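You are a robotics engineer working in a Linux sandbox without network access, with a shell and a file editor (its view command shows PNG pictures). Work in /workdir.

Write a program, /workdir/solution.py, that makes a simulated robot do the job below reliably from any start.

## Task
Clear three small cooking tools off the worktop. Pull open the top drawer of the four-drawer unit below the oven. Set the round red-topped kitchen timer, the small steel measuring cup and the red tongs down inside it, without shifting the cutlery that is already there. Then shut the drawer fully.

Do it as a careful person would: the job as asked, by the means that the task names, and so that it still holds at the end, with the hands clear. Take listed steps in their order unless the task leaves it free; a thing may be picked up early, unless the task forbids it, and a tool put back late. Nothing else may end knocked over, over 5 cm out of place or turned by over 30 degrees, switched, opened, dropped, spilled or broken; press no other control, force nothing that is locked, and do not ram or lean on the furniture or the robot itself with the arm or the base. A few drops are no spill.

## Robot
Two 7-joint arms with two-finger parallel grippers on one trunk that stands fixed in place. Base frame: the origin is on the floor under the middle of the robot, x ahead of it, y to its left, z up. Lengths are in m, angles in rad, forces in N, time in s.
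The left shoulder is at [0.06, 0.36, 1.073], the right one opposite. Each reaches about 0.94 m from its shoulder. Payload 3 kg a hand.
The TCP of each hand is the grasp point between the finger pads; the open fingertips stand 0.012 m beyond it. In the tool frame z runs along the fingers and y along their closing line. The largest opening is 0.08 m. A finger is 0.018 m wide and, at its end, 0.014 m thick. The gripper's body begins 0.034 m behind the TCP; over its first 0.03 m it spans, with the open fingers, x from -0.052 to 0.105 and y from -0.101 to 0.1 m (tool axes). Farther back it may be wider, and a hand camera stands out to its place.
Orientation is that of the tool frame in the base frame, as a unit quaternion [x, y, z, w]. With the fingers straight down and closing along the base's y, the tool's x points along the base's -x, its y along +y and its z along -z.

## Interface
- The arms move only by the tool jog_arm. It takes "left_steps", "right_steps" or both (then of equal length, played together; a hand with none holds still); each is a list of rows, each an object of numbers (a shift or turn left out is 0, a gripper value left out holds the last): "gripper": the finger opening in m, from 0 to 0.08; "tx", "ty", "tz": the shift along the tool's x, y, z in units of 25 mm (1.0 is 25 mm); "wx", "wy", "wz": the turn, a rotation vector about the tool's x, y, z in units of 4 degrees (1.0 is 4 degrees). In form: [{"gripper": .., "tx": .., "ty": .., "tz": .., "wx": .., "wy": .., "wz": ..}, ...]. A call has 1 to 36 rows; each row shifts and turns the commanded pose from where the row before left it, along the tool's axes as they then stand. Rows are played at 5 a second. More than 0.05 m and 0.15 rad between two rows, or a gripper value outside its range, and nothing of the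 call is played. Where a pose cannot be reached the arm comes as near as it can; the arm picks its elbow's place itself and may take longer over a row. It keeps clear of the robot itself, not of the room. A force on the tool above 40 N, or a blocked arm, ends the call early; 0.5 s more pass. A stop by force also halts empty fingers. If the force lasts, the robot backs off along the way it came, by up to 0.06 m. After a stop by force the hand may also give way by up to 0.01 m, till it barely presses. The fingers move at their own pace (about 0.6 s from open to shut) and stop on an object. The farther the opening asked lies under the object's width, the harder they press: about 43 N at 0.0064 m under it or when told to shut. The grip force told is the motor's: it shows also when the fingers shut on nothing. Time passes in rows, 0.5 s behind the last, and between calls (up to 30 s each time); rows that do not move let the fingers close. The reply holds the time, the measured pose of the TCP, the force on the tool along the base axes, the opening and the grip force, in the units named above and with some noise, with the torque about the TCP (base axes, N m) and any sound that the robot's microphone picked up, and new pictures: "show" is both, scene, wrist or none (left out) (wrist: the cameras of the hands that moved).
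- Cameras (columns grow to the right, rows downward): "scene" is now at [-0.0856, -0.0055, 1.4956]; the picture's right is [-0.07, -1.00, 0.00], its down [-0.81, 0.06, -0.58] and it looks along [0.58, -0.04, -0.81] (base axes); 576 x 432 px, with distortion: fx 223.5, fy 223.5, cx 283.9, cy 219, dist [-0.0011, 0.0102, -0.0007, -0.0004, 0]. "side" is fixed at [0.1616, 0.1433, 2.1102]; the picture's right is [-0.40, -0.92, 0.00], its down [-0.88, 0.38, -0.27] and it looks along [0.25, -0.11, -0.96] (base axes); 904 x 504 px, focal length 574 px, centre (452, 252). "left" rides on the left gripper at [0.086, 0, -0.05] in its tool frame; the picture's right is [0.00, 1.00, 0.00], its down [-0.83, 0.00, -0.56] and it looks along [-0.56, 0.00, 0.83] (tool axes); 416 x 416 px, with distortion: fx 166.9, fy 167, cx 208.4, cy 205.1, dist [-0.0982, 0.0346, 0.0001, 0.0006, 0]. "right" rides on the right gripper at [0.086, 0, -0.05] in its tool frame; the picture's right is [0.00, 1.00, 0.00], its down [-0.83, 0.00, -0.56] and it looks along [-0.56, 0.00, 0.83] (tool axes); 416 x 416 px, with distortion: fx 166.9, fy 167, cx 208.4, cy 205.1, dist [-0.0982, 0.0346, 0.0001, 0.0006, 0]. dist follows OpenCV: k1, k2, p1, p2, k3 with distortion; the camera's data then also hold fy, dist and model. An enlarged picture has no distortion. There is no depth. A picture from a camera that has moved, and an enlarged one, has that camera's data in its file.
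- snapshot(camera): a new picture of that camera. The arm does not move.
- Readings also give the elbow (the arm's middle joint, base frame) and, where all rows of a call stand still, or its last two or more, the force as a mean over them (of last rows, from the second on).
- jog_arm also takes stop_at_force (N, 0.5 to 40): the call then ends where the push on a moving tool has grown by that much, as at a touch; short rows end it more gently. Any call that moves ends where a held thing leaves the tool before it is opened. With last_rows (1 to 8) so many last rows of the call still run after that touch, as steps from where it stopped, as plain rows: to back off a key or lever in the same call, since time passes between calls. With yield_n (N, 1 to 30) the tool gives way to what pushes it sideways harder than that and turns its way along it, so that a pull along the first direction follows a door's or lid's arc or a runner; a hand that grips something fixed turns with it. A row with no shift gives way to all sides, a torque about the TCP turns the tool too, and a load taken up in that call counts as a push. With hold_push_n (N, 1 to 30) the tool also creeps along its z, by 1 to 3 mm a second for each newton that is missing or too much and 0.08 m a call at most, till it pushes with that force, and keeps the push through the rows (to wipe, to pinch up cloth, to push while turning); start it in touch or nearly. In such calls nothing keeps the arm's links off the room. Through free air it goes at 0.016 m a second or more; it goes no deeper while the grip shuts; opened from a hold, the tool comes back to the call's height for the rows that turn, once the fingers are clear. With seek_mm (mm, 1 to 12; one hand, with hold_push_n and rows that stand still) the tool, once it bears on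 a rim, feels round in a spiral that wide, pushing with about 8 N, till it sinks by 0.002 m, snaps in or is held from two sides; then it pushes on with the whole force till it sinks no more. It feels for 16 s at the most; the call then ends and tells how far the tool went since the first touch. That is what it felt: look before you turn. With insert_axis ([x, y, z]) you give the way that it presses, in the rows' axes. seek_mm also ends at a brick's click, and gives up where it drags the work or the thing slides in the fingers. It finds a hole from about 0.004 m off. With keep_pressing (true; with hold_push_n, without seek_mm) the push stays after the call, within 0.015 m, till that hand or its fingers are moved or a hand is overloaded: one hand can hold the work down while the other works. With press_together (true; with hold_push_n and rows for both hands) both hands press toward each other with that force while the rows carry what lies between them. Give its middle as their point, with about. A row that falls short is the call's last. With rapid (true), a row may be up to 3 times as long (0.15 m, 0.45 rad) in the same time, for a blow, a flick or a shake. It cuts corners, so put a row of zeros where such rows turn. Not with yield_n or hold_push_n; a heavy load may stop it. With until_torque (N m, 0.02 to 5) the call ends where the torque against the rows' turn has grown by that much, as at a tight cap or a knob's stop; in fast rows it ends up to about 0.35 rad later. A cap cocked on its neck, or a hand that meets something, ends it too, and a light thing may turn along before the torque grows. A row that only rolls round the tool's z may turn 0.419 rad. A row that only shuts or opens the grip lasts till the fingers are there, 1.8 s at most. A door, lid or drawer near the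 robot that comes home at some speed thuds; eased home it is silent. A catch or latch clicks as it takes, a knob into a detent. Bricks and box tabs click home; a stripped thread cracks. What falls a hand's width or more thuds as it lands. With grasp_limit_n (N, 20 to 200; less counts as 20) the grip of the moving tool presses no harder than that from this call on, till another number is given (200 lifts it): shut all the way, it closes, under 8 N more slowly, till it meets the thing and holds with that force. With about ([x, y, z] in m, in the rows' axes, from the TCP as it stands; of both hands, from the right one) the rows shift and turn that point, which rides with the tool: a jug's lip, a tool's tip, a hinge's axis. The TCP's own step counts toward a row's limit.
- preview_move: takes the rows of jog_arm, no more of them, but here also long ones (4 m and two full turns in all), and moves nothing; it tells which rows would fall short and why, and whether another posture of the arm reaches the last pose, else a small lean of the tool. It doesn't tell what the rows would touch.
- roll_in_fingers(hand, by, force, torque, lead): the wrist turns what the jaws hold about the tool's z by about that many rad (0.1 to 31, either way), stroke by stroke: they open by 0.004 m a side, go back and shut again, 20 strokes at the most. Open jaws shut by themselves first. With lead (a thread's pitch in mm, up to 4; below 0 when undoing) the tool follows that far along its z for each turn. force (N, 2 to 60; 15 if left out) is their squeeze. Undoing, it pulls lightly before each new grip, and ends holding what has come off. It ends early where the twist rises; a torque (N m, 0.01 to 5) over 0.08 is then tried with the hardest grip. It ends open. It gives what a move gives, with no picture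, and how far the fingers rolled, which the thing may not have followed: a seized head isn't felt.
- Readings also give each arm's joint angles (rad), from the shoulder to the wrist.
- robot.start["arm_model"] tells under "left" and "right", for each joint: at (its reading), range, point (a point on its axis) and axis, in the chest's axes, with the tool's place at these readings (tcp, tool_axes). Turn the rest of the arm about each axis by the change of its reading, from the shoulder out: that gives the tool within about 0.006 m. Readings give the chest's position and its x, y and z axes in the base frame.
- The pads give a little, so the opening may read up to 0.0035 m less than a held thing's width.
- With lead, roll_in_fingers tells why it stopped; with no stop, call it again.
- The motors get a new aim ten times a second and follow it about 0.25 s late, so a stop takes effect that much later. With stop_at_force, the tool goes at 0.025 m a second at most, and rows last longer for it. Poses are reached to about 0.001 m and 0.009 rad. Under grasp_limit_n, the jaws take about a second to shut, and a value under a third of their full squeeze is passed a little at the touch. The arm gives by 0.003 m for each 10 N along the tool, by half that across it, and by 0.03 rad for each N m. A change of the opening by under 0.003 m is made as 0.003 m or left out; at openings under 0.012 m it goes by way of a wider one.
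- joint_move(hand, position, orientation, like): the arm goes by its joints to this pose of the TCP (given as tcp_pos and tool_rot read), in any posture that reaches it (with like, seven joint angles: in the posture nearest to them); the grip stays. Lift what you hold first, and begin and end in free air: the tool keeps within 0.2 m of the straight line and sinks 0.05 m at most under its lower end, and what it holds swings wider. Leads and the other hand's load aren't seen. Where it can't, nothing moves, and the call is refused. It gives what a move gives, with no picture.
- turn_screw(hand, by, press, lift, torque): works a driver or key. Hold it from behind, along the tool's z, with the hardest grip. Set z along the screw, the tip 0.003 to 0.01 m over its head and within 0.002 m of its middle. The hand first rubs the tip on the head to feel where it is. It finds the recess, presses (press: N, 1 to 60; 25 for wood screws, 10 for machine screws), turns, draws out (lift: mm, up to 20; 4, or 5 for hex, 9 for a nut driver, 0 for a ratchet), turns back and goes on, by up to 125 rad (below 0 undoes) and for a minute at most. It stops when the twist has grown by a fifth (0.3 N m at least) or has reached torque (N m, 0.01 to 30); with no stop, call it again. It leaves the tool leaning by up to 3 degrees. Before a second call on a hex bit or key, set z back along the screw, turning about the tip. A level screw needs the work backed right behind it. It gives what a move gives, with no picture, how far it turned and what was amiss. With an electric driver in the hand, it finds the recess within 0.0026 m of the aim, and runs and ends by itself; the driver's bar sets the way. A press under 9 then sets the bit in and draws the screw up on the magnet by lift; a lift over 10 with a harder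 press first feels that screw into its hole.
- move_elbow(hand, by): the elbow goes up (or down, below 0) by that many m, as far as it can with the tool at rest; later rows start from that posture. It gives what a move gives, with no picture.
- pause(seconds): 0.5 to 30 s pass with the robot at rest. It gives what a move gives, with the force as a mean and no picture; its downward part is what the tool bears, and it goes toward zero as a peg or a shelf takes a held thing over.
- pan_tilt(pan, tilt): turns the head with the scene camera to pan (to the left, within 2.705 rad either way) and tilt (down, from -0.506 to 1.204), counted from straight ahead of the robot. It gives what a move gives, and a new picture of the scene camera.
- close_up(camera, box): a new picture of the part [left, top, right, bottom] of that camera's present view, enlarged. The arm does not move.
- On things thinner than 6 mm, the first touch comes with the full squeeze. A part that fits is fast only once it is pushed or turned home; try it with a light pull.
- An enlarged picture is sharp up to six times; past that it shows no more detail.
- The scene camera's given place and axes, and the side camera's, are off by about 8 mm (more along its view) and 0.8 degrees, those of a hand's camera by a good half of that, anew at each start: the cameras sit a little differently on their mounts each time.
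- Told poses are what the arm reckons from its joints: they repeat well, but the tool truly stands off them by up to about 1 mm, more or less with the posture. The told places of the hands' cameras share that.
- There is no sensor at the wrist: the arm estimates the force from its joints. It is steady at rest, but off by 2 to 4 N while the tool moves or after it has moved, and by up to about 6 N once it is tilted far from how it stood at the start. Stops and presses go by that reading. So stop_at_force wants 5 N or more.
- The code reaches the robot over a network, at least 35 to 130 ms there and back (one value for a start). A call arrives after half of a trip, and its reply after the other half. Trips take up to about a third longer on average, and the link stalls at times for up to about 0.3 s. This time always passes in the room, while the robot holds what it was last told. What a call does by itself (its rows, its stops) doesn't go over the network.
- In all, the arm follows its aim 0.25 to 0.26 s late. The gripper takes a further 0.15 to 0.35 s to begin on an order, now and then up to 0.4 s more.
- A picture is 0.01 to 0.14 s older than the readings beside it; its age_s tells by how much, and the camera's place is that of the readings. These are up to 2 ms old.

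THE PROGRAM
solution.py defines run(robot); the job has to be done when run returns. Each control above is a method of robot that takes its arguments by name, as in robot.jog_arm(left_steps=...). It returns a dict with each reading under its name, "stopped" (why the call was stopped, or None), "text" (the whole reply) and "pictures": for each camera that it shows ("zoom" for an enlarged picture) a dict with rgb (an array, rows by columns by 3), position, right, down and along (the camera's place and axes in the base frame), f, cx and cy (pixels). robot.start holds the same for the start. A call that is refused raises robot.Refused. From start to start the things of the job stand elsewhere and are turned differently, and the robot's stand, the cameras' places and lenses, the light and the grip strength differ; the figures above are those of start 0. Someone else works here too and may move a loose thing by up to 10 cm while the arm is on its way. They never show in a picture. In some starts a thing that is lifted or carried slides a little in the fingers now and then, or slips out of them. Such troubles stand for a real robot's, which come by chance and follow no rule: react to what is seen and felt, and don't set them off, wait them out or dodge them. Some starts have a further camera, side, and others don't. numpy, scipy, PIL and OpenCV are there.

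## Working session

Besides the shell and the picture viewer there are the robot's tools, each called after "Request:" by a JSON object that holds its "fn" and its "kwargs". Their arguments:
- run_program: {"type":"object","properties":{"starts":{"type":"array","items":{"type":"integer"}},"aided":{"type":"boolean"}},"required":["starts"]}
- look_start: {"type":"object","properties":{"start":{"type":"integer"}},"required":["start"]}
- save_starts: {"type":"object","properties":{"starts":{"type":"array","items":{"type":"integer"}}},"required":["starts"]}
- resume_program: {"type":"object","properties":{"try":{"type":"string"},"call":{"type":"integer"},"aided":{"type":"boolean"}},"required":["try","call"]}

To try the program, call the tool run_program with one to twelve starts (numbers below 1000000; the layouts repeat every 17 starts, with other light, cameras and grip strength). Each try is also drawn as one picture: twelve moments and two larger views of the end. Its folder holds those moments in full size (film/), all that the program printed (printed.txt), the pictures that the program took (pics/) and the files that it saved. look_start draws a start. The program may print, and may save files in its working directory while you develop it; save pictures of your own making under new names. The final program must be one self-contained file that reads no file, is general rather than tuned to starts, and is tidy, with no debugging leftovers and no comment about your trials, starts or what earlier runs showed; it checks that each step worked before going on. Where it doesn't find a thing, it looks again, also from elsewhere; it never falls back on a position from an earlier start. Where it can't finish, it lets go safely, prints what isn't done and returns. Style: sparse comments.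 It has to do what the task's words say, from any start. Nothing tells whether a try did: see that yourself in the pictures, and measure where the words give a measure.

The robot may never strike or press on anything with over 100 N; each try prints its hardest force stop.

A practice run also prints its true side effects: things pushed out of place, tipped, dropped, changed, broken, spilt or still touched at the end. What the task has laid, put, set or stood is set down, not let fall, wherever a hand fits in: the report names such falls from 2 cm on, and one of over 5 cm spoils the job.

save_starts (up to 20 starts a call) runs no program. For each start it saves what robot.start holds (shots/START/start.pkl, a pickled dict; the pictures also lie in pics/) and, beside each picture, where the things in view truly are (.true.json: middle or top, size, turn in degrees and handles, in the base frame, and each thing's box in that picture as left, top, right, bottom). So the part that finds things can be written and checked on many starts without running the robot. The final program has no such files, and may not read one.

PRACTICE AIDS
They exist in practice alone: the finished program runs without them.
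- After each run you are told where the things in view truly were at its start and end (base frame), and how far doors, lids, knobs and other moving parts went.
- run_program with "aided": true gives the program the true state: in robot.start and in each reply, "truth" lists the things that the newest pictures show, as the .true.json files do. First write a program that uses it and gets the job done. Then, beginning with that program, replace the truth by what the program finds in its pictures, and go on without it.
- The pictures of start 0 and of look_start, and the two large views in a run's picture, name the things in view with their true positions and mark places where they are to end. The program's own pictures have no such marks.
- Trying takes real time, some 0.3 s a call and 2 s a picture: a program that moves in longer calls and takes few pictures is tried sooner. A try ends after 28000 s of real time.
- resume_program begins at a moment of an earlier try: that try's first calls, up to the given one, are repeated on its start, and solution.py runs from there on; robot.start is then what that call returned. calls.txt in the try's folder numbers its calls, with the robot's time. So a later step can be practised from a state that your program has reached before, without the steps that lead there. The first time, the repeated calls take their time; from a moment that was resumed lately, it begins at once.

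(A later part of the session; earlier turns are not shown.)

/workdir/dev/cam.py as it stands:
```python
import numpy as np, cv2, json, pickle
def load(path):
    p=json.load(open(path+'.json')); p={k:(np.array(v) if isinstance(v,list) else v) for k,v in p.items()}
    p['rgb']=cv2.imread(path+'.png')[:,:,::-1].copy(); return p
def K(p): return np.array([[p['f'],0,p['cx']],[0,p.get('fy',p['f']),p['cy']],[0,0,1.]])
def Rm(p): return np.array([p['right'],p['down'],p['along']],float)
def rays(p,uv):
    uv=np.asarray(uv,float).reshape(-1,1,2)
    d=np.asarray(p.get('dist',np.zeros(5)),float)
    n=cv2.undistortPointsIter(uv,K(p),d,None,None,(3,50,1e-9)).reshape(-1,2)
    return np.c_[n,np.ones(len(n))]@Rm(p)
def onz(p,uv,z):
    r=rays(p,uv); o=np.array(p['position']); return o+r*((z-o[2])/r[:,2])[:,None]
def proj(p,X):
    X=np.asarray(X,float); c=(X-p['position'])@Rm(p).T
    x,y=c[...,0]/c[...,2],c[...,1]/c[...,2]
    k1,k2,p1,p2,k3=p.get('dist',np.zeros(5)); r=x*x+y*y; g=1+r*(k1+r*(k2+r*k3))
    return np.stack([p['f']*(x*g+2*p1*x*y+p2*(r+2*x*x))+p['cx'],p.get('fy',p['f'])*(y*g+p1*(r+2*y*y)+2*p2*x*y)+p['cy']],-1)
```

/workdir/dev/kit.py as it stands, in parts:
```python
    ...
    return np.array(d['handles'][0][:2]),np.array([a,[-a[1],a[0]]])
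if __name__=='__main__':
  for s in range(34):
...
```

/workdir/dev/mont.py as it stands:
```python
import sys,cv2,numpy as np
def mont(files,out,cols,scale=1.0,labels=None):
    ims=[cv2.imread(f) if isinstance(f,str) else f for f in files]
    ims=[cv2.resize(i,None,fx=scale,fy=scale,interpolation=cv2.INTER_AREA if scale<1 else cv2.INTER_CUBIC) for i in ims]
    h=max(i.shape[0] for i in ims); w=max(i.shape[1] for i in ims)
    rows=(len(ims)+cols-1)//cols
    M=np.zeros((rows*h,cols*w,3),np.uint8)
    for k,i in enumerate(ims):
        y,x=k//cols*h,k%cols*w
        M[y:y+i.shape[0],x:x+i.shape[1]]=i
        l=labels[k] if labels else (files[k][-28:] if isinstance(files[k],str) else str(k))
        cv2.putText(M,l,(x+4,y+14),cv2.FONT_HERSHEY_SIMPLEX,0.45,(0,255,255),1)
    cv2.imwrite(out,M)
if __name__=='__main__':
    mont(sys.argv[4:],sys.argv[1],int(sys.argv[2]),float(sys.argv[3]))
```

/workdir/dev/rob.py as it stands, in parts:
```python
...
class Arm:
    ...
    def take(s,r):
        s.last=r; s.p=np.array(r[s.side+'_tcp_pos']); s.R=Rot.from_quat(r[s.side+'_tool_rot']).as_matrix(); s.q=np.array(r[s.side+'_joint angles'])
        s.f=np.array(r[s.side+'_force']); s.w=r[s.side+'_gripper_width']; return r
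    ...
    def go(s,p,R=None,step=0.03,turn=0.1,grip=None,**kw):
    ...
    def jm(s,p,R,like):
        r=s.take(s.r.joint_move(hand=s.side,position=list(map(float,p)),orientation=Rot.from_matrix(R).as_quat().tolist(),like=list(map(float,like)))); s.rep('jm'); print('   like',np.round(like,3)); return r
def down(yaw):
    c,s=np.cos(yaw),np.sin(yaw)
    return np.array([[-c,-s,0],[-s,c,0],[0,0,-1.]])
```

View /workdir/runs/003_start0/film.png

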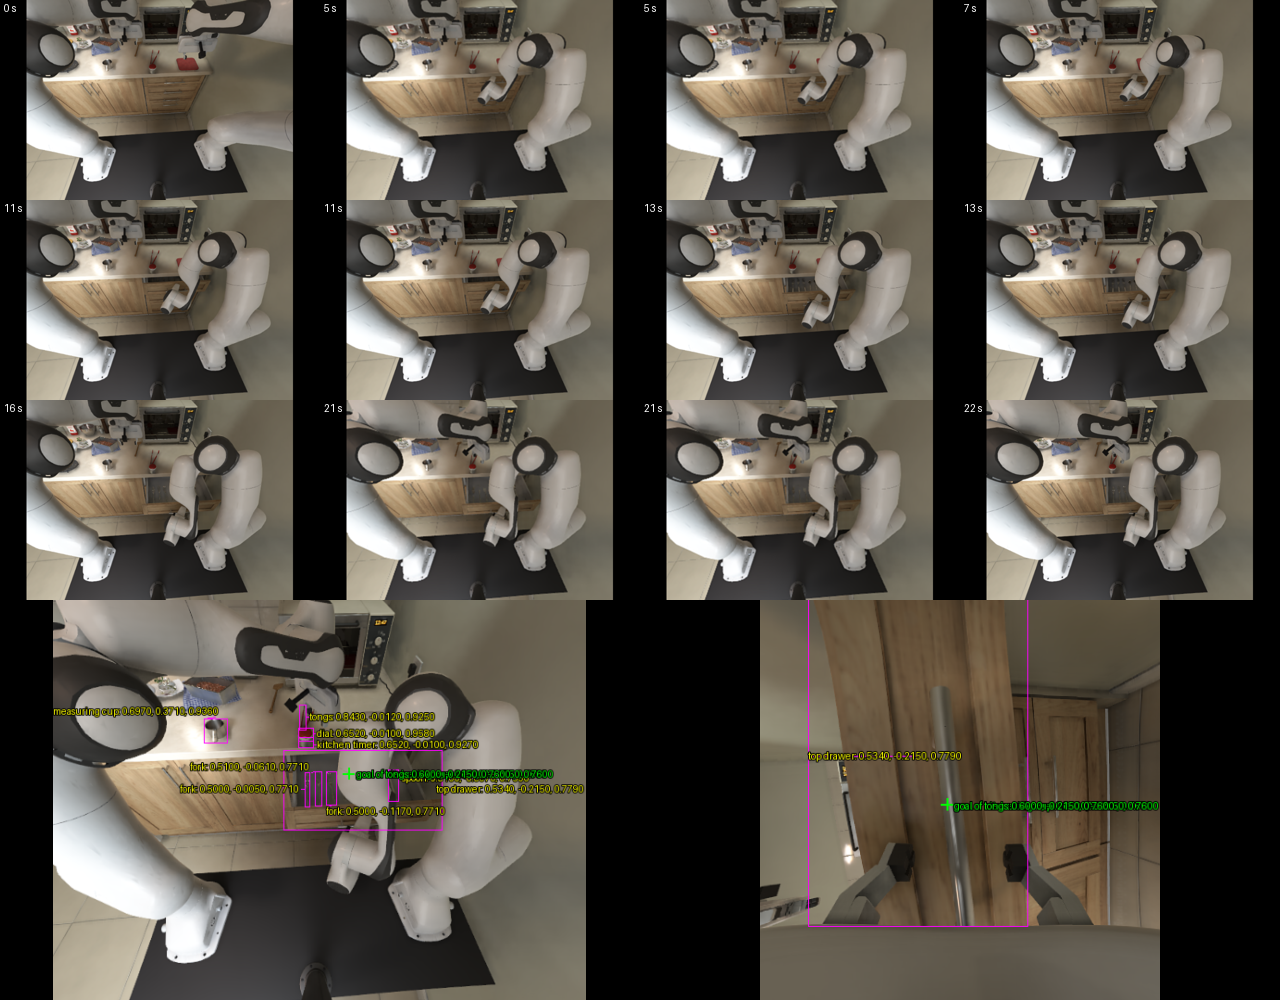

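```bash
cd /workdir; R=runs/003_start0/pics; python3 dev/mont.py dev/m1.png 3 1.2 $R/001_zoom.png $R/003_right.png $R/007_right.png $R/012_zoom.png $R/013_left.png $R/015_zoom.png
```

```text
(no output)
```

View /workdir/dev/m1.png

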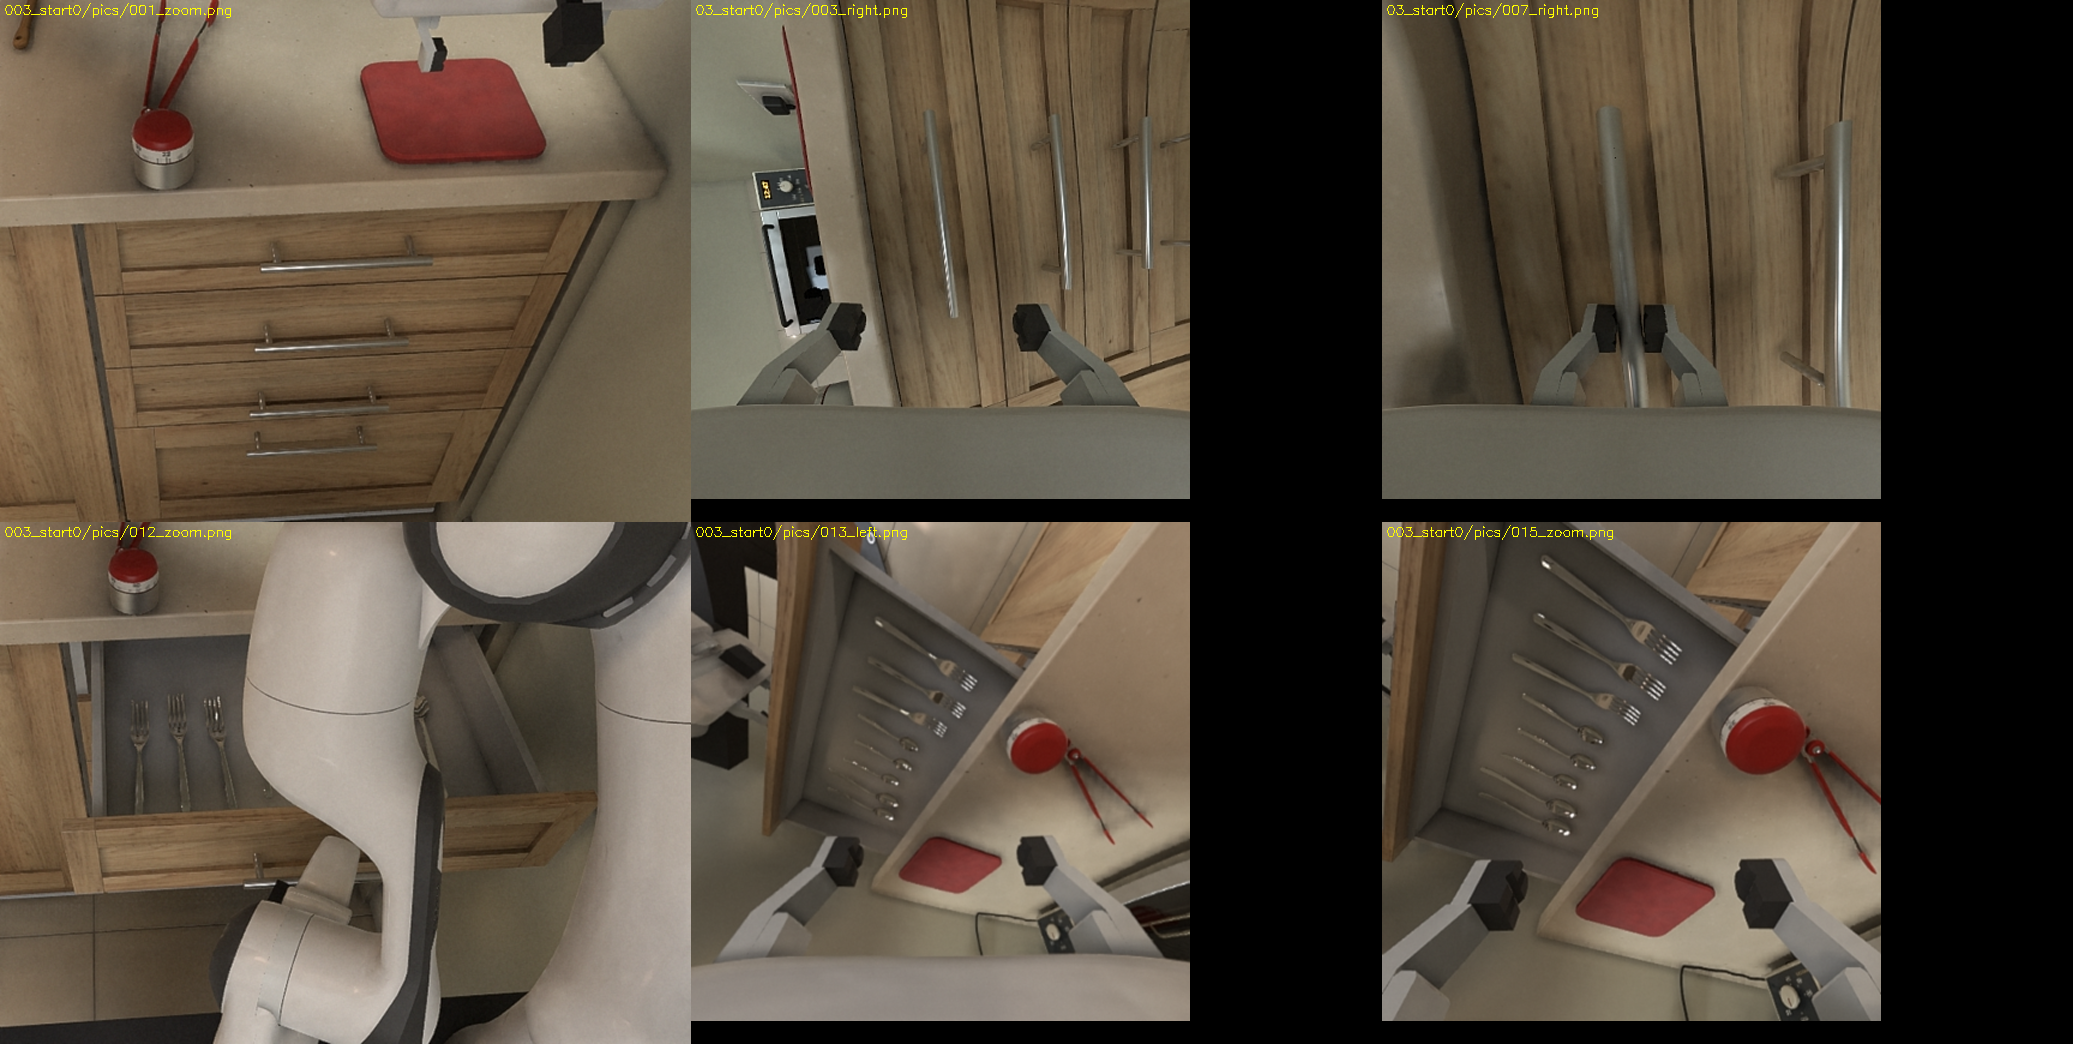

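```bash
cd /workdir; cat > solution.py <<'E'
import sys,os; sys.path.insert(0,'/workdir/dev')
from rob import *
np.set_printoptions(precision=4,suppress=True,linewidth=200)
def run(robot):
    print(list(robot.start))
    L=Arm(robot,'left')
    r=L.go([0.5,0.05,1.05],down(np.radians(-90)),show='wrist')
    for t in r['truth']: print(t)
    robot.close_up(camera='left',box=[60,20,356,316])
    r=L.go([0.47,-0.08,0.98],down(np.radians(-90)),show='wrist')
    robot.close_up(camera='left',box=[60,20,356,316])
    r=L.go([0.75,0.05,1.08],down(np.radians(0)))
    r=L.go([0.85,-0.02,1.03],down(np.radians(0)),show='wrist')
    robot.close_up(camera='left',box=[108,50,308,290])
    for t in r['truth']: print(t)
    r=L.go([0.75,0.37,1.05],down(np.radians(0)),show='wrist')
    robot.close_up(camera='left',box=[108,50,308,250])
    r=L.go([0.6,0.37,1.0],down(np.radians(0)),show='wrist')
    robot.close_up(camera='left',box=[108,180,308,380])
    r=robot.pan_tilt(pan=0.4,tilt=0.6)
    robot.close_up(camera='scene',box=[238,170,338,245])
    print(r['text'])
E
```

```text
(no output)
```

Request:
{"fn": "resume_program", "kwargs": {"try": "003_start0", "call": 12, "aided": true}}

```text
start 0: the program ran to its end; ended at 38 s after 13 calls; force stops 0; side effects: none; picture: runs/004_start0/film.png
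truly, at the start (base frame, m): top drawer middle [0.862, -0.215, 0.779], slid to 0.0 (shut 0.0, open 0.475); kitchen timer middle [0.652, -0.01, 0.927], turned 155.0 degrees; measuring cup middle [0.697, 0.371, 0.936], turned -166.0 degrees; tongs middle [0.843, -0.012, 0.925], turned -14.0 degrees; dial middle [0.652, -0.01, 0.958], turned to 0.0 degrees (shut 0.0, open 355.0); pot holder middle [0.735, -0.335, 0.916]
truly, at the end (base frame, m): top drawer middle [0.534, -0.215, 0.779], slid to 0.3277 (shut 0.0, open 0.475); kitchen timer middle [0.652, -0.01, 0.927], turned 155.0 degrees; top drawer inside top [0.6, -0.215, 0.76], turned -90.0 degrees; measuring cup middle [0.697, 0.371, 0.936], turned -166.0 degrees; tongs middle [0.843, -0.012, 0.925], turned -14.0 degrees; teaspoon middle [0.5, -0.173, 0.767], turned -3.0 degrees; fork middle [0.5, -0.117, 0.771], turned 3.0 degrees; fork middle [0.51, -0.061, 0.771], turned 0.0 degrees; fork middle [0.5, -0.005, 0.771], turned -3.0 degrees; dial middle [0.652, -0.01, 0.958], turned to 0.0 degrees (shut 0.0, open 355.0); trivet middle [0.76, 0.75, 0.919], turned -90.0 degrees
truly, parts that move: top drawer slides from 0 (shut) to 475 (open) mm: 0 at the start, 0 to 327.7 on the way, 327.7 at the end; dial turns from 0 (shut) to 355 (open) degrees: 0 at the start, 0 to 0 on the way, 0 at the end; second drawer slides from 0 (shut) to 475 (open) mm: 0 at the start, 0 to 0 on the way, 0 at the end; third drawer slides from 0 (shut) to 475 (open) mm: 0 at the start, 0 to 0 on the way, 0 at the end; oven door turns from 0 (shut) to 88 (open) degrees: 0 at the start, 0 to 0 on the way, 0 at the end
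_z': [0.76, 0.774], 'handles': [[0.481, -0.286, 0.767]]}
{'name': 'teaspoon', 'centre': [0.51, -0.229, 0.767], 'size': [0.14, 0.029, 0.014], 'yaw': 0.0, 'tilt': 0, 'foot_top_z': [0.76, 0.774], 'handles': [[0.491, -0.229, 0.767]]}
{'name': 'fork', 'centre': [0.5, -0.117, 0.771], 'size': [0.195, 0.025, 0.022], 'yaw': 3.0, 'tilt': 0, 'foot_top_z': [0.76, 0.782], 'handles': [[0.473, -0.119, 0.767]]}
{'name': 'spoon', 'centre': [0.5, -0.341, 0.769], 'size': [0.189, 0.039, 0.018], 'yaw': -3.0, 'tilt': 0, 'foot_top_z': [0.76, 0.778], 'handles': [[0.474, -0.34, 0.769]]}
{'name': 'fork', 'centre': [0.51, -0.061, 0.771], 'size': [0.195, 0.025, 0.022], 'yaw': 0.0, 'tilt': 0, 'foot_top_z': [0.76, 0.782], 'handles': [[0.483, -0.061, 0.767]]}
{'name': 'spoon', 'centre': [0.51, -0.397, 0.769], 'size': [0.189, 0.039, 0.018], 'yaw': 0.0, 'tilt': 0, 'foot_top_z': [0.76, 0.778], 'handles': [[0.484, -0.397, 0.769]]}
{'name': 'fork', 'centre': [0.5, -0.005, 0.771], 'size': [0.195, 0.025, 0.022], 'yaw': -3.0, 'tilt': 0, 'foot_top_z': [0.76, 0.782], 'handles': [[0.473, -0.004, 0.767]]}
{'name': 'wooden spatula', 'centre': [1.04, 0.14, 0.916], 'size': [0.297, 0.057, 0.011], 'yaw': -6.0, 'tilt': 0, 'foot_top_z': [0.91, 0.921], 'handles': [[0.979, 0.146, 0.916]]}
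{'name': 'oven door', 'centre': [1.109, -0.122, 1.099], 'handles': [[1.066, -0.122, 1.207]], 'moves': 'turns', 'axis': [0.0, -1.0, 0.0], 'pivot': [1.109, -0.122, 0.95], 'now': 0.0, 'shut_open': [0.0, 88.0]}
go err 0.0021 left t 33.9 [0.7486 0.3698 1.0515] q [ 0.026  0.454 -0.049  1.491  0.019  1.194 -0.024] F [ 0.6 -0.2  1.3] w 0.08 0.1 None
go err 0.0006 left t 36.1 [0.5996 0.3702 0.9996] q [ 0.031  0.061 -0.051  2.189  0.007  0.895 -0.023] F [0.4 0.3 1.2] w 0.08 0.1 None
time_s: 37.7
left_tcp_pos: [0.5998, 0.37, 0.9999]
left_tool_rot: [-0.001, 1.0, -0.001, -0.002]
left_force: [0.4, 0.2, 1.1]
left_ft_torque: [0.15, 0.13, 0.0]
left_gripper_width: 0.08
left_gripper_force: 0.1
left_joint angles: [0.031, 0.061, -0.051, 2.187, 0.007, 0.897, -0.023]
left_elbow: [0.1619, 0.3609, 1.383]
right_tcp_pos: [0.2871, -0.2143, 0.7966]
right_tool_rot: [-0.401, 0.681, -0.533, 0.303]
right_force: [-0.3, 1.7, -0.6]
right_ft_torque: [-0.13, -0.21, -0.12]
right_gripper_width: 0.0597
right_gripper_force: 0.1
right_joint angles: [0.456, 0.599, 0.688, 2.789, -1.552, 1.684, 1.691]
right_elbow: [0.244, -0.2111, 1.2979]
chest position: [0.0001, 0.0, 1.0728]
chest axes: [[1.0, 0.0, 0.0], [0.0, 1.0, 0.0], [0.0, 0.0, 1.0]]
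head pan, tilt: [0.4, 0.602]
```

```bash
cd /workdir; grep -h "inside\|'tongs\|timer\|'dial\|trivet\|^\[" runs/004_start0/printed.txt | sort -u | cut -c1-400; R=runs/004_start0/pics; ls $R | grep png | tr '\n' ' '; python3 dev/mont.py dev/m1.png 3 1.3 $R/*zoom.png
```

```text
['stopped', 'text', 'time_s', 'left_tcp_pos', 'left_tool_rot', 'left_force', 'left_ft_torque', 'left_gripper_width', 'left_gripper_force', 'left_joint angles', 'left_elbow', 'right_tcp_pos', 'right_tool_rot', 'right_force', 'right_ft_torque', 'right_gripper_width', 'right_gripper_force', 'right_joint angles', 'right_elbow', "left joints allow a turn about the tool's z of", 'chest position', 'chest
{'name': 'dial', 'centre': [0.652, -0.01, 0.958], 'moves': 'turns', 'axis': [0.0, 0.0, -1.0], 'pivot': [0.652, -0.01, 0.949], 'now': 0.0, 'shut_open': [0.0, 355.0]}
{'name': 'kitchen timer', 'centre': [0.652, -0.01, 0.927], 'size': [0.062, 0.062, 0.034], 'yaw': 155.0, 'tilt': 0, 'foot_top_z': [0.91, 0.944]}
{'name': 'tongs', 'centre': [0.843, -0.012, 0.925], 'size': [0.269, 0.045, 0.03], 'yaw': -14.0, 'tilt': 0, 'foot_top_z': [0.91, 0.94], 'handles': [[0.808, -0.018, 0.925]]}
{'name': 'top drawer inside', 'top': [0.6, -0.215, 0.76], 'size': [0.511, 0.486], 'yaw': -90.0}
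016_left.png 017_left.png 019_zoom.png 020_left.png 021_zoom.png 024_left.png 025_zoom.png 026_left.png 027_zoom.png 028_left.png 030_zoom.png 031_scene.png 032_zoom.png 
```

View /workdir/dev/m1.png

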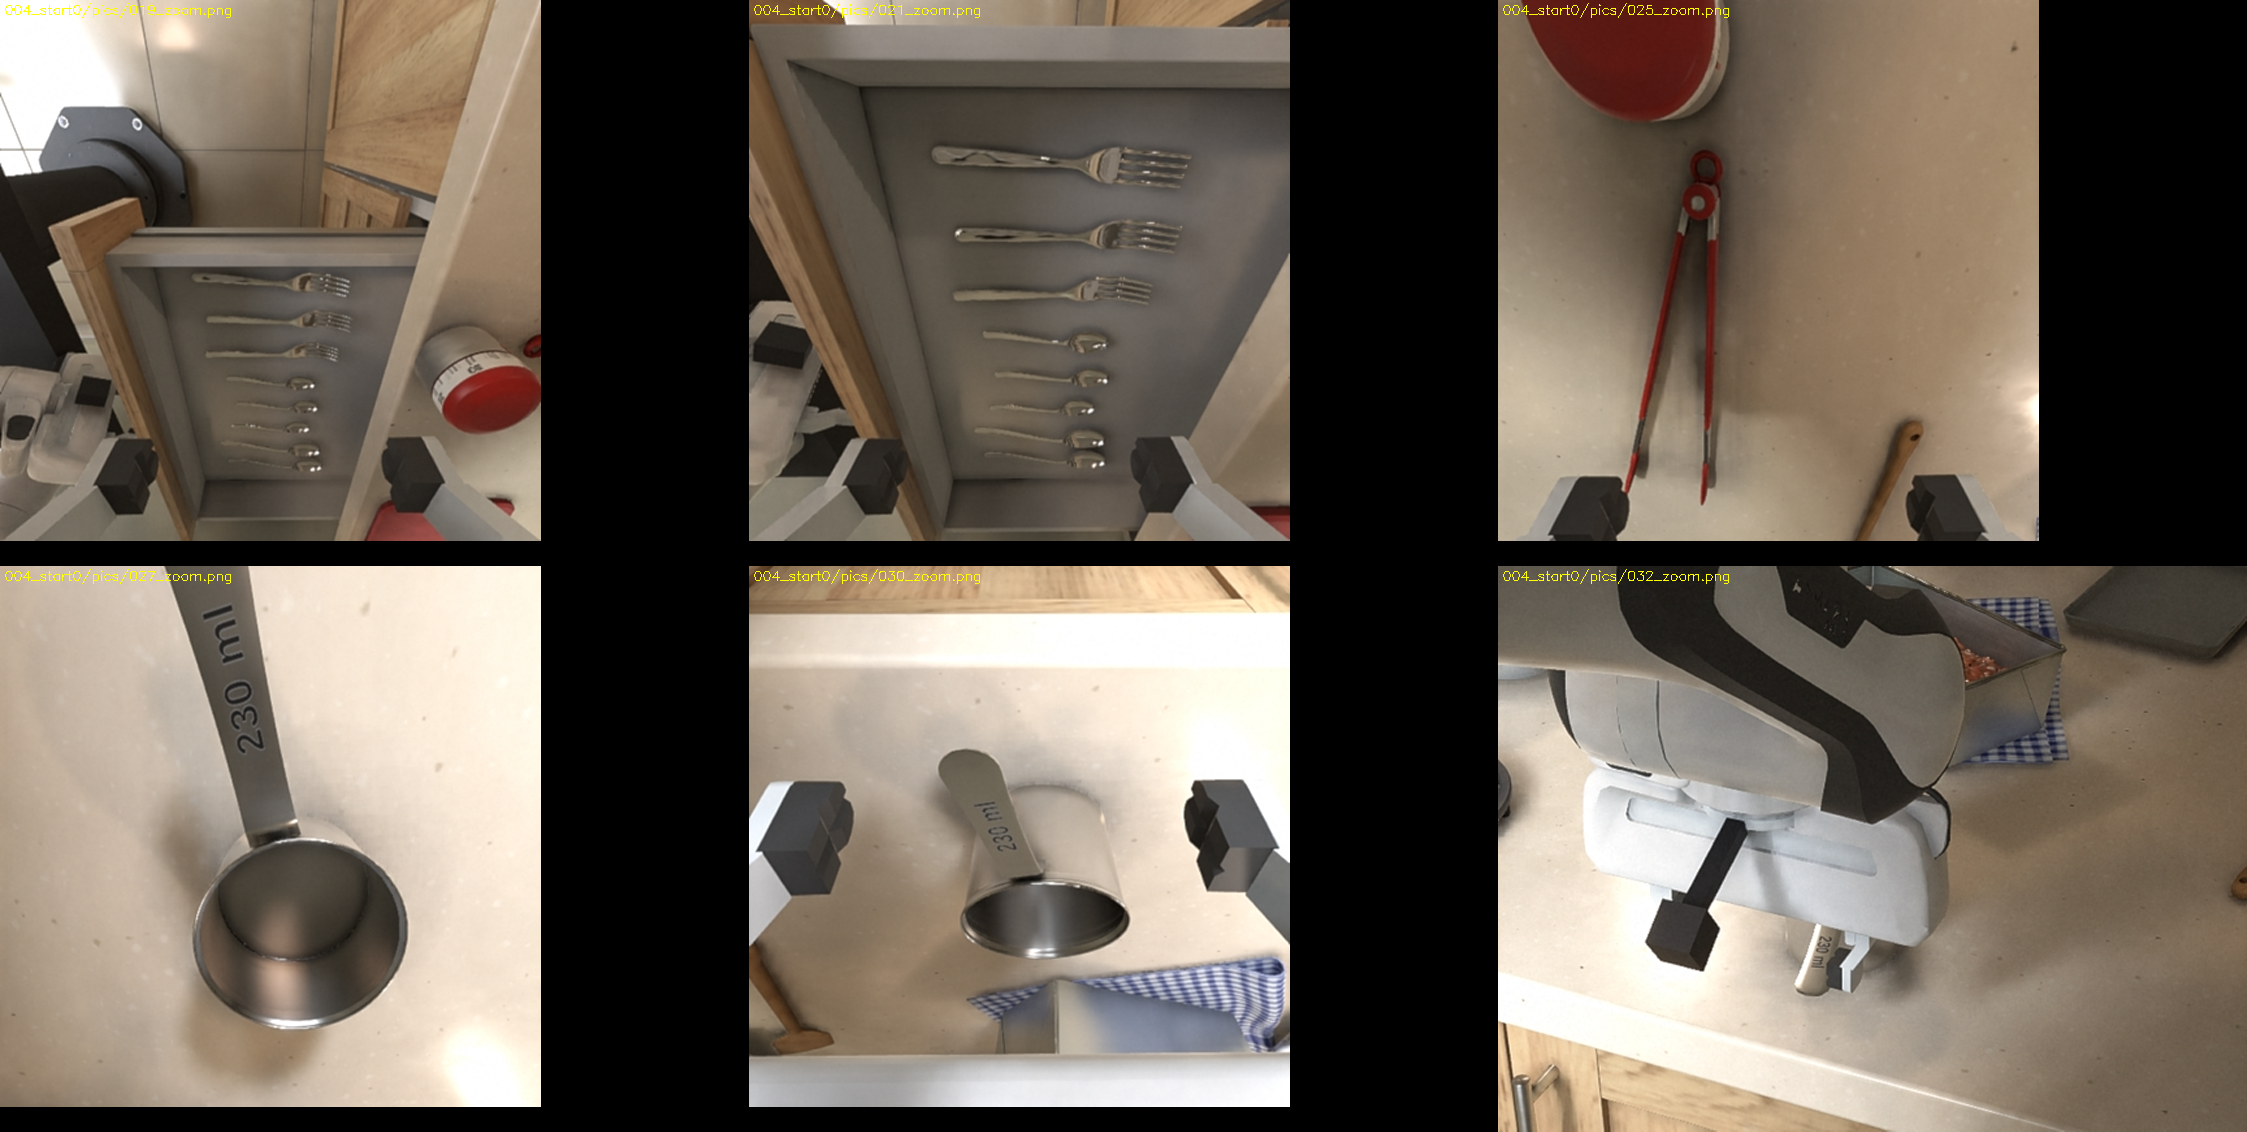

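```bash
cd /workdir; cat > solution.py <<'E'
import sys,os; sys.path.insert(0,'/workdir/dev')
from rob import *
np.set_printoptions(precision=4,suppress=True,linewidth=200)
def run(robot):
    L=Arm(robot,'left'); Rr=Arm(robot,'right')
    L.go([0.55,0.25,1.1],down(0))
    Rr.go(Rr.p+[-0.02,0.03,0.003],grip=0.08)
    Rr.go(Rr.p+[-0.03,0.02,0.02])
    Rr.go(Rr.p+[0.03,0,0.2])
    Rr.jm([0.36,-0.36,1.3],down(0),[0.0,-0.6,0.0,2.2,0,1.5,0])
    L.take(Rr.last)
    robot.pan_tilt(pan=-0.2,tilt=0.9)
    robot.close_up(camera='scene',box=[188,130,388,280])
    def probe(name,p,d,R):
        L.go(p,R,grip=0.0)
        L.go(np.array(p)+d,R,stop_at_force=5,step=0.002)
        print('PROBE',name,L.p,L.f,L.last['stopped'])
        L.go(p,R)
    D=down(0)
    for yaw,p in [(0,[0.5,-0.1,1.0]),(0,[0.62,-0.1,1.05]),(0.8,[0.55,0.0,1.08]),(-0.8,[0.55,0.0,1.08]),(-1.57,[0.5,-0.15,1.05]),(-2.4,[0.45,-0.1,1.05])]:
        L.go(p,down(yaw),show='wrist'); robot.close_up(camera='left',box=[68,40,348,320])
    L.go([0.48,0.05,1.0],D)
    probe('wall top',[0.48,0.05,0.885],[0,0,-0.06],D)
    L.go([0.48,0.05,0.93],D)
    L.go([0.325,0.0,0.93],D)
    probe('panel top',[0.325,0.0,0.90],[0,0,-0.05],D)
    L.go([0.39,-0.05,0.93],D)
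    probe('panel inner face',[0.385,-0.05,0.865],[-0.04,0,0],D)
    L.go([0.56,-0.1,0.93],D)
    probe('counter edge',[0.59,-0.1,0.905],[0.05,0,0],D)
    L.go([0.52,-0.1,0.9],D)
    probe('hand body vs counter',[0.55,-0.1,0.82],[0.06,0,0],D)
    L.go([0.48,-0.12,0.90],D)
    D=down(-1.57)
    L.go([0.48,-0.12,0.90],D)
    probe('hand side vs counter',[0.49,-0.12,0.82],[0.06,0,0],D)
    D=down(-0.785)
    probe('hand diag vs counter',[0.49,-0.12,0.82],[0.07,0,0],D)
    L.go([0.48,-0.12,1.0],D)
E
```

```text
(no output)
```

Request:
{"fn": "resume_program", "kwargs": {"try": "003_start0", "call": 12}}

```text
start 0: the program ran to its end; ended at 114 s after 49 calls; force stops 2, the hardest at 46 N; side effects: none; picture: runs/005_start0/film.png
truly, at the start (base frame, m): top drawer middle [0.862, -0.215, 0.779], slid to 0.0 (shut 0.0, open 0.475); kitchen timer middle [0.652, -0.01, 0.927], turned 155.0 degrees; measuring cup middle [0.697, 0.371, 0.936], turned -166.0 degrees; tongs middle [0.843, -0.012, 0.925], turned -14.0 degrees; dial middle [0.652, -0.01, 0.958], turned to 0.0 degrees (shut 0.0, open 355.0); pot holder middle [0.735, -0.335, 0.916]
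truly, at the end (base frame, m): top drawer middle [0.54, -0.215, 0.779], slid to 0.3214 (shut 0.0, open 0.475); kitchen timer middle [0.662, -0.01, 0.927], turned 155.0 degrees; top drawer inside top [0.607, -0.215, 0.76], turned -90.0 degrees; measuring cup middle [0.697, 0.371, 0.936], turned -166.0 degrees; tongs middle [0.843, -0.012, 0.925], turned -14.0 degrees; dial middle [0.662, -0.01, 0.958], turned to 0.0 degrees (shut 0.0, open 355.0); fork middle [0.507, -0.117, 0.771], turned 3.0 degrees; teaspoon middle [0.507, -0.173, 0.767], turned -3.0 degrees; fork middle [0.517, -0.061, 0.771], turned 0.0 degrees; teaspoon middle [0.517, -0.229, 0.767], turned 0.0 degrees; teaspoon middle [0.507, -0.285, 0.767], turned 3.0 degrees; fork middle [0.507, -0.005, 0.771], turned -3.0 degrees; spoon middle [0.507, -0.341, 0.769], turned -3.0 degrees; spoon middle [0.517, -0.397, 0.769], turned 0.0 degrees; pot holder middle [0.735, -0.335, 0.916]
truly, parts that move: top drawer slides from 0 (shut) to 475 (open) mm: 0 at the start, 0 to 328.3 on the way, 321.4 at the end; dial turns from 0 (shut) to 355 (open) degrees: 0 at the start, 0 to 0 on the way, 0 at the end; second drawer slides from 0 (shut) to 475 (open) mm: 0 at the start, 0 to 0 on the way, 0 at the end
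as was asked; the commanded pose now lies on the row's line, as far along as the tool got
PROBE hand body vs counter [ 0.5679 -0.1011  0.8206] [-0.9 -0.1  0.5] stopped in row 11 (left hand): the force on the tool changed by as much as was asked; the commanded pose now lies on the row's line, as far along as the tool got
go err 0.0007 left t 91.3 [ 0.5507 -0.0999  0.8199] q [ 0.487  0.735  0.298  1.703 -0.293  0.747  0.929] F [ 1.3 -0.8  1.3] w 0.0 32.9 None
go err 0.0014 left t 92.7 [ 0.479  -0.1202  0.8991] q [ 0.52   0.503  0.361  1.869 -0.237  0.81   1.005] F [ 0.6 -0.3 -0.3] w 0.0 33.0 None
go err 0.0011 left t 96.6 [ 0.48   -0.1195  0.901 ] q [ 0.293  0.567  0.618  1.852 -0.428  0.862 -0.447] F [ 1.2 -0.9  0.8] w 0.0 32.9 None
go err 0.0015 left t 97.8 [ 0.4903 -0.1212  0.8208] q [ 0.333  0.735  0.55   1.812 -0.539  0.747 -0.4  ] F [ 0.7 -1.1  1. ] w 0.0 33.2 None
go err 0.0302 left t 101.8 [ 0.5198 -0.1208  0.8205] q [ 0.33   0.78   0.536  1.723 -0.532  0.785 -0.447] F [1.2 0.1 1.3] w 0.0 33.0 stopped in row 17 (left hand): the force on the tool changed by as much as was asked; the commanded pose now lies on the row's line, as far along as the tool got
PROBE hand side vs counter [ 0.5198 -0.1208  0.8205] [1.2 0.1 1.3] stopped in row 17 (left hand): the force on the tool changed by as much as was asked; the commanded pose now lies on the row's line, as far along as the tool got
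go err 0.0004 left t 102.8 [ 0.4901 -0.1199  0.8204] q [ 0.335  0.731  0.545  1.817 -0.536  0.742 -0.398] F [ 1.3 -0.5  0.3] w 0.0 33.3 None
go err 0.0011 left t 105.1 [ 0.4905 -0.1197  0.8191] q [ 0.464  0.688  0.4    1.827 -0.384  0.7    0.297] F [ 2.  -0.5  0.6] w 0.0 33.3 None
go err 0.0228 left t 111.0 [ 0.5372 -0.1206  0.8201] q [ 0.456  0.766  0.379  1.674 -0.38   0.777  0.23 ] F [-0.1 -0.1  0.8] w 0.0 33.3 stopped in row 26 (left hand): the force on the tool changed by as much as was asked; the commanded pose now lies on the row's line, as far along as the tool got
PROBE hand diag vs counter [ 0.5372 -0.1206  0.8201] [-0.1 -0.1  0.8] stopped in row 26 (left hand): the force on the tool changed by as much as was asked; the commanded pose now lies on the row's line, as far along as the tool got
go err 0.0010 left t 112.0 [ 0.4897 -0.119   0.8199] q [ 0.469  0.684  0.394  1.826 -0.38   0.712  0.284] F [ 0.3 -0.5  0.8] w 0.0 33.4 None
go err 0.0006 left t 114.1 [ 0.4806 -0.12    1.    ] q [ 0.4    0.379  0.504  1.799 -0.209  1.018  0.201] F [ 1.9 -0.7  0.8] w 0.0 33.1 None
```

```bash
cd /workdir; cut -c1-170 runs/005_start0/printed.txt | sed 's/q \[[^]]*\]//' | head -42; R=runs/005_start0/pics; ls $R | grep png | tr '\n' ' '
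```

```text
go err 0.0016 left t 24.1 [0.5489 0.25   1.0988]  F [ 1.2 -1.2  0.4] w 0.08 0.0 None
go err 0.0363 right t 25.5 [ 0.2871 -0.2142  0.7966]  F [-0.4  2.2  0.2] w 0.0795 0.2 None
go err 0.0412 right t 26.3 [ 0.2871 -0.2142  0.7966]  F [-0.4  2.2  0.2] w 0.0795 0.0 None
go err 0.1694 right t 28.0 [ 0.2918 -0.2142  0.8291]  F [ 0.2  1.9 -6.3] w 0.08 1.9 stopped in row 3 (right hand): the
jm right t 29.1 [ 0.2947 -0.214   0.8299]  F [ 0.3  2.2 -0.4] w 0.0795 0.1 stopped (right hand): the force on the tool
   like [ 0.  -0.6  0.   2.2  0.   1.5  0. ]
go err 0.0012 left t 33.8 [ 0.4991 -0.0997  0.9992]  F [ 0.6 -0.2  1.9] w 0.08 0.1 None
go err 0.0011 left t 35.5 [ 0.6206 -0.1009  1.0497]  F [ 1.  -1.4  0.9] w 0.08 0.0 None
go err 0.0009 left t 38.2 [0.5494 0.0006 1.0802]  F [-0.4 -0.8  0.2] w 0.08 0.1 None
go err 0.0006 left t 42.4 [0.5497 0.0001 1.0805]  F [ 1.2 -1.4  1. ] w 0.08 0.0 None
go err 0.0005 left t 44.8 [ 0.5004 -0.1498  1.0497]  F [1.9 0.  0.4] w 0.08 0.0 None
go err 0.0005 left t 47.4 [ 0.4501 -0.1004  1.0498]  F [ 0.5 -1.6 -0.2] w 0.08 0.0 None
go err 0.0013 left t 53.0 [0.4799 0.0513 1.0003]  F [ 1.3 -0.7  1.1] w 0.08 0.0 None
go err 0.0009 left t 54.4 [0.4801 0.0496 0.8858]  F [1.1 0.6 1.2] w 0.0 33.2 None
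go err 0.0241 left t 59.2 [0.4805 0.0496 0.8491]  F [ 0.6 -1.5  1. ] w 0.0 33.7 stopped in row 21 (left hand): the for
PROBE wall top [0.4805 0.0496 0.8491] [ 0.6 -1.5  1. ] stopped in row 21 (left hand): the force on the tool changed by as much as was asked; the commanded pose now lies o
go err 0.0011 left t 60.3 [0.4797 0.051  0.8846]  F [ 0.8 -0.3  0.9] w 0.0 32.9 None
go err 0.0012 left t 61.3 [0.4793 0.0493 0.9306]  F [ 0.8 -0.1  0.5] w 0.0 33.6 None
go err 0.0012 left t 63.2 [ 0.3255 -0.0009  0.9294]  F [ 0.2 -0.9  0.2] w 0.0 33.6 None
go err 0.0010 left t 64.0 [0.3245 0.0009 0.9001]  F [ 1.  -0.1  1.5] w 0.0 33.1 None
go err 0.0011 left t 69.9 [0.3245 0.0009 0.8503]  F [ 0.4 -1.5  1.8] w 0.0 33.6 None
PROBE panel top [0.3245 0.0009 0.8503] [ 0.4 -1.5  1.8] None
go err 0.0008 left t 70.9 [ 0.325  -0.      0.9008]  F [ 0.5 -1.2 -0.4] w 0.0 33.1 None
go err 0.0005 left t 72.2 [ 0.3902 -0.0497  0.9296]  F [ 0.8 -1.8  0.8] w 0.0 33.5 None
go err 0.0003 left t 73.4 [ 0.3848 -0.0502  0.8652]  F [ 0.4 -0.3  1.1] w 0.0 33.5 None
go err 0.0163 left t 76.9 [ 0.3613 -0.0504  0.8653]  F [ 1.4 -0.6  0.9] w 0.0 33.6 stopped in row 14 (left hand): the 
PROBE panel inner face [ 0.3613 -0.0504  0.8653] [ 1.4 -0.6  0.9] stopped in row 14 (left hand): the force on the tool changed by as much as was asked; the commanded pose
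go err 0.0009 left t 77.8 [ 0.3847 -0.0508  0.8648]  F [ 0.3 -0.4  1.1] w 0.0 33.1 None
go err 0.0010 left t 79.8 [ 0.5601 -0.099   0.9301]  F [ 0.8 -0.6 -0.1] w 0.0 34.0 None
go err 0.0011 left t 80.8 [ 0.5895 -0.1005  0.9058]  F [ 0.8 -1.1  0.4] w 0.0 33.2 None
go err 0.0290 left t 84.2 [ 0.611  -0.0995  0.9055]  F [ 0.4 -0.3  0.4] w 0.0 33.3 stopped in row 13 (left hand): the 
PROBE counter edge [ 0.611  -0.0995  0.9055] [ 0.4 -0.3  0.4] stopped in row 13 (left hand): the force on the tool changed by as much as was asked; the commanded pose now
go err 0.0005 left t 85.0 [ 0.5902 -0.1001  0.9054]  F [ 0.5 -0.4  0.4] w 0.0 32.8 None
go err 0.0006 left t 86.3 [ 0.5204 -0.0997  0.8997]  F [ 0.4 -1.  -0.3] w 0.0 33.1 None
go err 0.0010 left t 87.5 [ 0.5498 -0.1008  0.8206]  F [-0.2 -1.1  0.2] w 0.0 33.4 None
go err 0.0421 left t 90.4 [ 0.5679 -0.1011  0.8206]  F [-0.9 -0.1  0.5] w 0.0 33.2 stopped in row 11 (left hand): the 
PROBE hand body vs counter [ 0.5679 -0.1011  0.8206] [-0.9 -0.1  0.5] stopped in row 11 (left hand): the force on the tool changed by as much as was asked; the commanded 
go err 0.0007 left t 91.3 [ 0.5507 -0.0999  0.8199]  F [ 1.3 -0.8  1.3] w 0.0 32.9 None
go err 0.0014 left t 92.7 [ 0.479  -0.1202  0.8991]  F [ 0.6 -0.3 -0.3] w 0.0 33.0 None
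go err 0.0011 left t 96.6 [ 0.48   -0.1195  0.901 ]  F [ 1.2 -0.9  0.8] w 0.0 32.9 None
go err 0.0015 left t 97.8 [ 0.4903 -0.1212  0.8208]  F [ 0.7 -1.1  1. ] w 0.0 33.2 None
go err 0.0302 left t 101.8 [ 0.5198 -0.1208  0.8205]  F [1.2 0.1 1.3] w 0.0 33.0 stopped in row 17 (left hand): the fo
017_left.png 025_scene.png 026_zoom.png 027_left.png 028_zoom.png 029_left.png 031_zoom.png 032_left.png 033_zoom.png 034_left.png 036_zoom.png 037_left.png 038_zoom.png 039_left.png 040_zoom.png 
```

View /workdir/runs/005_start0/film.png

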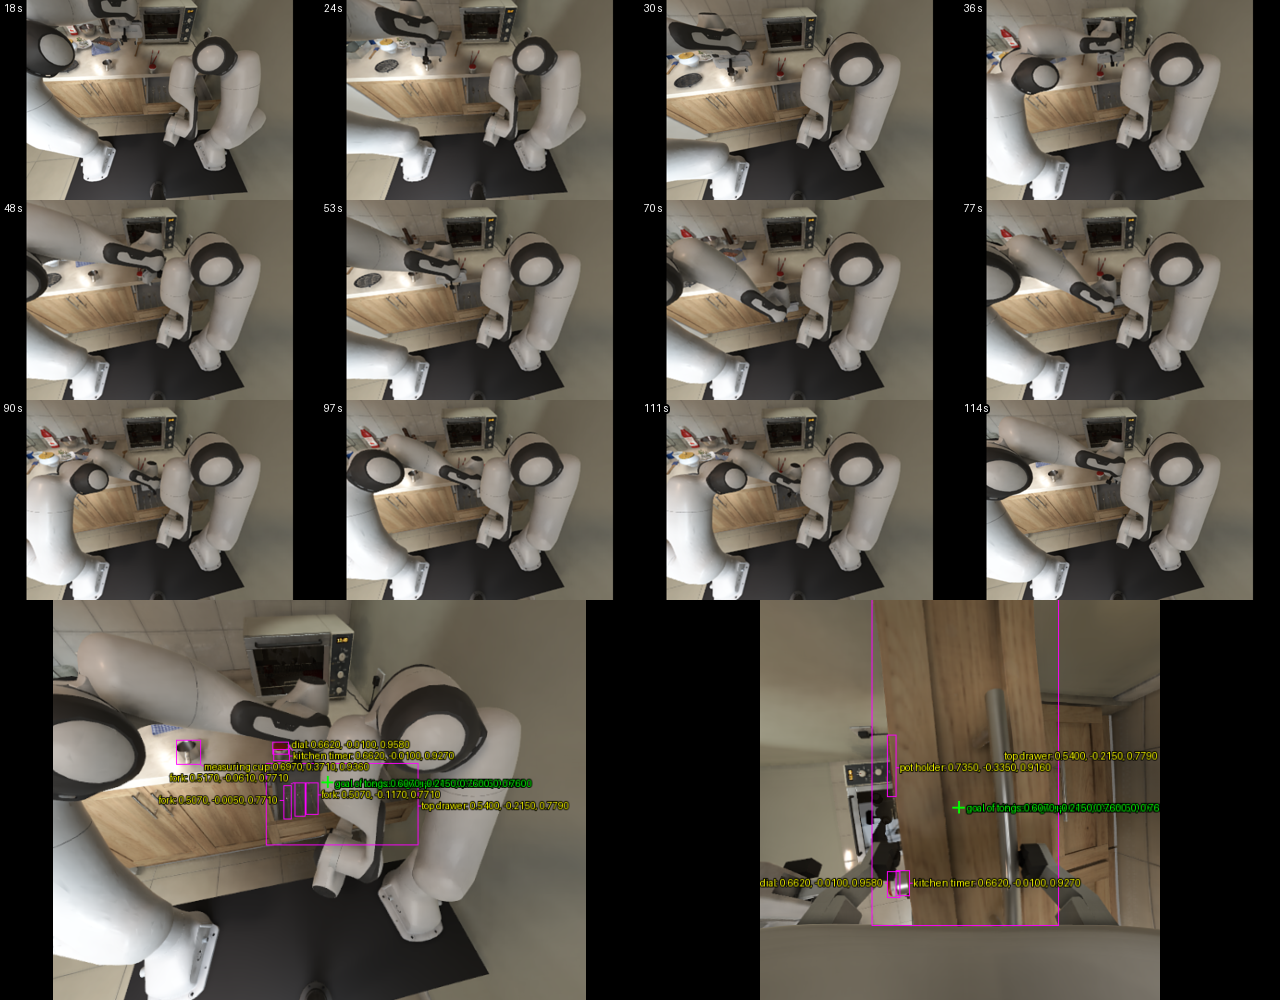

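```bash
cd /workdir/dev; cat > ba.py <<'E'
from cam import *
import glob
from scipy.optimize import least_squares
from scipy.spatial.transform import Rotation as Rot
def fix(p,x):
    p=dict(p); R=Rm(p); p['position']=p['position']+x[:3]@R
    R2=Rot.from_rotvec(x[3:6]).as_matrix().T@R
    p['right'],p['down'],p['along']=R2; return p
def ortho(p,z,x0,x1,y0,y1,res):
    X,Y=np.meshgrid(np.arange(x1,x0,-res),np.arange(y1,y0,-res),indexing='ij')
    P=np.stack([X,Y,X*0+z],-1); uv=proj(p,P).astype(np.float32)
    uv[(P-p['position'])@p['along']<0.02]=-9
    return cv2.remap(p['rgb'],uv[...,0],uv[...,1],cv2.INTER_CUBIC)
def calib(P,verbose=True):
    sift=cv2.SIFT_create(contrastThreshold=0.01); F=[]
    for p in P:
        g=cv2.resize(cv2.cvtColor(p['rgb'],cv2.COLOR_RGB2GRAY),None,fx=2,fy=2,interpolation=cv2.INTER_CUBIC)
        k,d=sift.detectAndCompute(g,None); uv=(np.array([a.pt for a in k])-0.25-0.5)/2
        r=rays(p,uv)@Rm(p).T; ok=r[:,1]<0.25
        F.append((r[ok]/np.linalg.norm(r[ok],axis=1)[:,None],d[ok]))
    Ms=[]
    for i in range(len(P)):
        for j in range(i):
            if np.linalg.norm(P[i]['position']-P[j]['position'])<0.03: continue
            m=[a for a,b in cv2.BFMatcher().knnMatch(F[i][1],F[j][1],k=2) if a.distance<0.75*b.distance]
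            if len(m)>=4: Ms.append((i,j,F[i][0][[a.queryIdx for a in m]],F[j][0][[a.trainIdx for a in m]]))
    def res(x):
        Q=[fix(p,x) for p in P]; out=[]
        for i,j,a,b in Ms:
            t=Q[i]['position']-Q[j]['position']; t/=np.linalg.norm(t)
            a=a@Rm(Q[i]); b=b@Rm(Q[j]); n1=np.cross(t,a); n2=np.cross(t,b)
            out.append((n1*b).sum(1)/np.sqrt((n1**2).sum(1)+(n2**2).sum(1)))
        return np.concatenate(out)
    x=np.zeros(6)
    for sc in [0.02,0.005,0.002]: 
        s=least_squares(lambda x:np.r_[res(x),x*0.1],x,loss='cauchy',f_scale=sc,x_scale=0.01); x=s.x
    r=res(x)
    if verbose: print(len(r),(abs(r)<0.004).sum(),(abs(res(x*0))<0.004).sum(),np.round(x[:3]*1000,1),np.round(np.degrees(x[3:]),2), np.round(np.sqrt(np.diag(np.linalg.inv(s.jac.T@s.jac)))*0.002*1000,2))
    return x
if __name__=='__main__':
    P=[load(f[:-4]) for f in sorted(glob.glob('../runs/005_start0/pics/0[234]*_left.png')+glob.glob('../runs/005_start0/pics/0[34]*_zoom.png')+glob.glob('../runs/004_start0/pics/0[12]*_left.png')+glob.glob('../runs/004_start0/pics/0[12]*_zoom.png'))]
    x=calib(P); np.save('x0.npy',x)
    from mont import mont
    ims=[]
    for f,z in [('005_start0/pics/038_zoom',0.837),('005_start0/pics/038_zoom',0.865),('005_start0/pics/040_zoom',0.762),('005_start0/pics/031_zoom',0.837)]:
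        p=fix(load('../runs/'+f),x); im=ortho(p,z,0.25,0.70,-0.55,0.15,0.0008)[:,:,::-1].copy()
        for v in np.arange(0.25,0.7,0.05):
            r=int((0.7-v)/0.0008); cv2.line(im,(0,r),(20,r),(0,255,0)); cv2.putText(im,'%.2f'%v,(22,r+4),0,0.35,(0,255,0))
        for v in np.arange(-0.55,0.15,0.05):
            r=int((0.15-v)/0.0008); cv2.line(im,(r,540),(r,563),(0,255,0)); cv2.putText(im,'%.2f'%v,(r-14,535),0,0.35,(0,255,0))
        ims.append(im)
    mont(ims,'m1.png',2)
E
python3 ba.py
```

```text
8458 899 830 [-7.  -7.9  9.5] [-0.21  1.44  0.6 ] [ 0.04  8.1  11.94  0.26  0.44  0.64]
```

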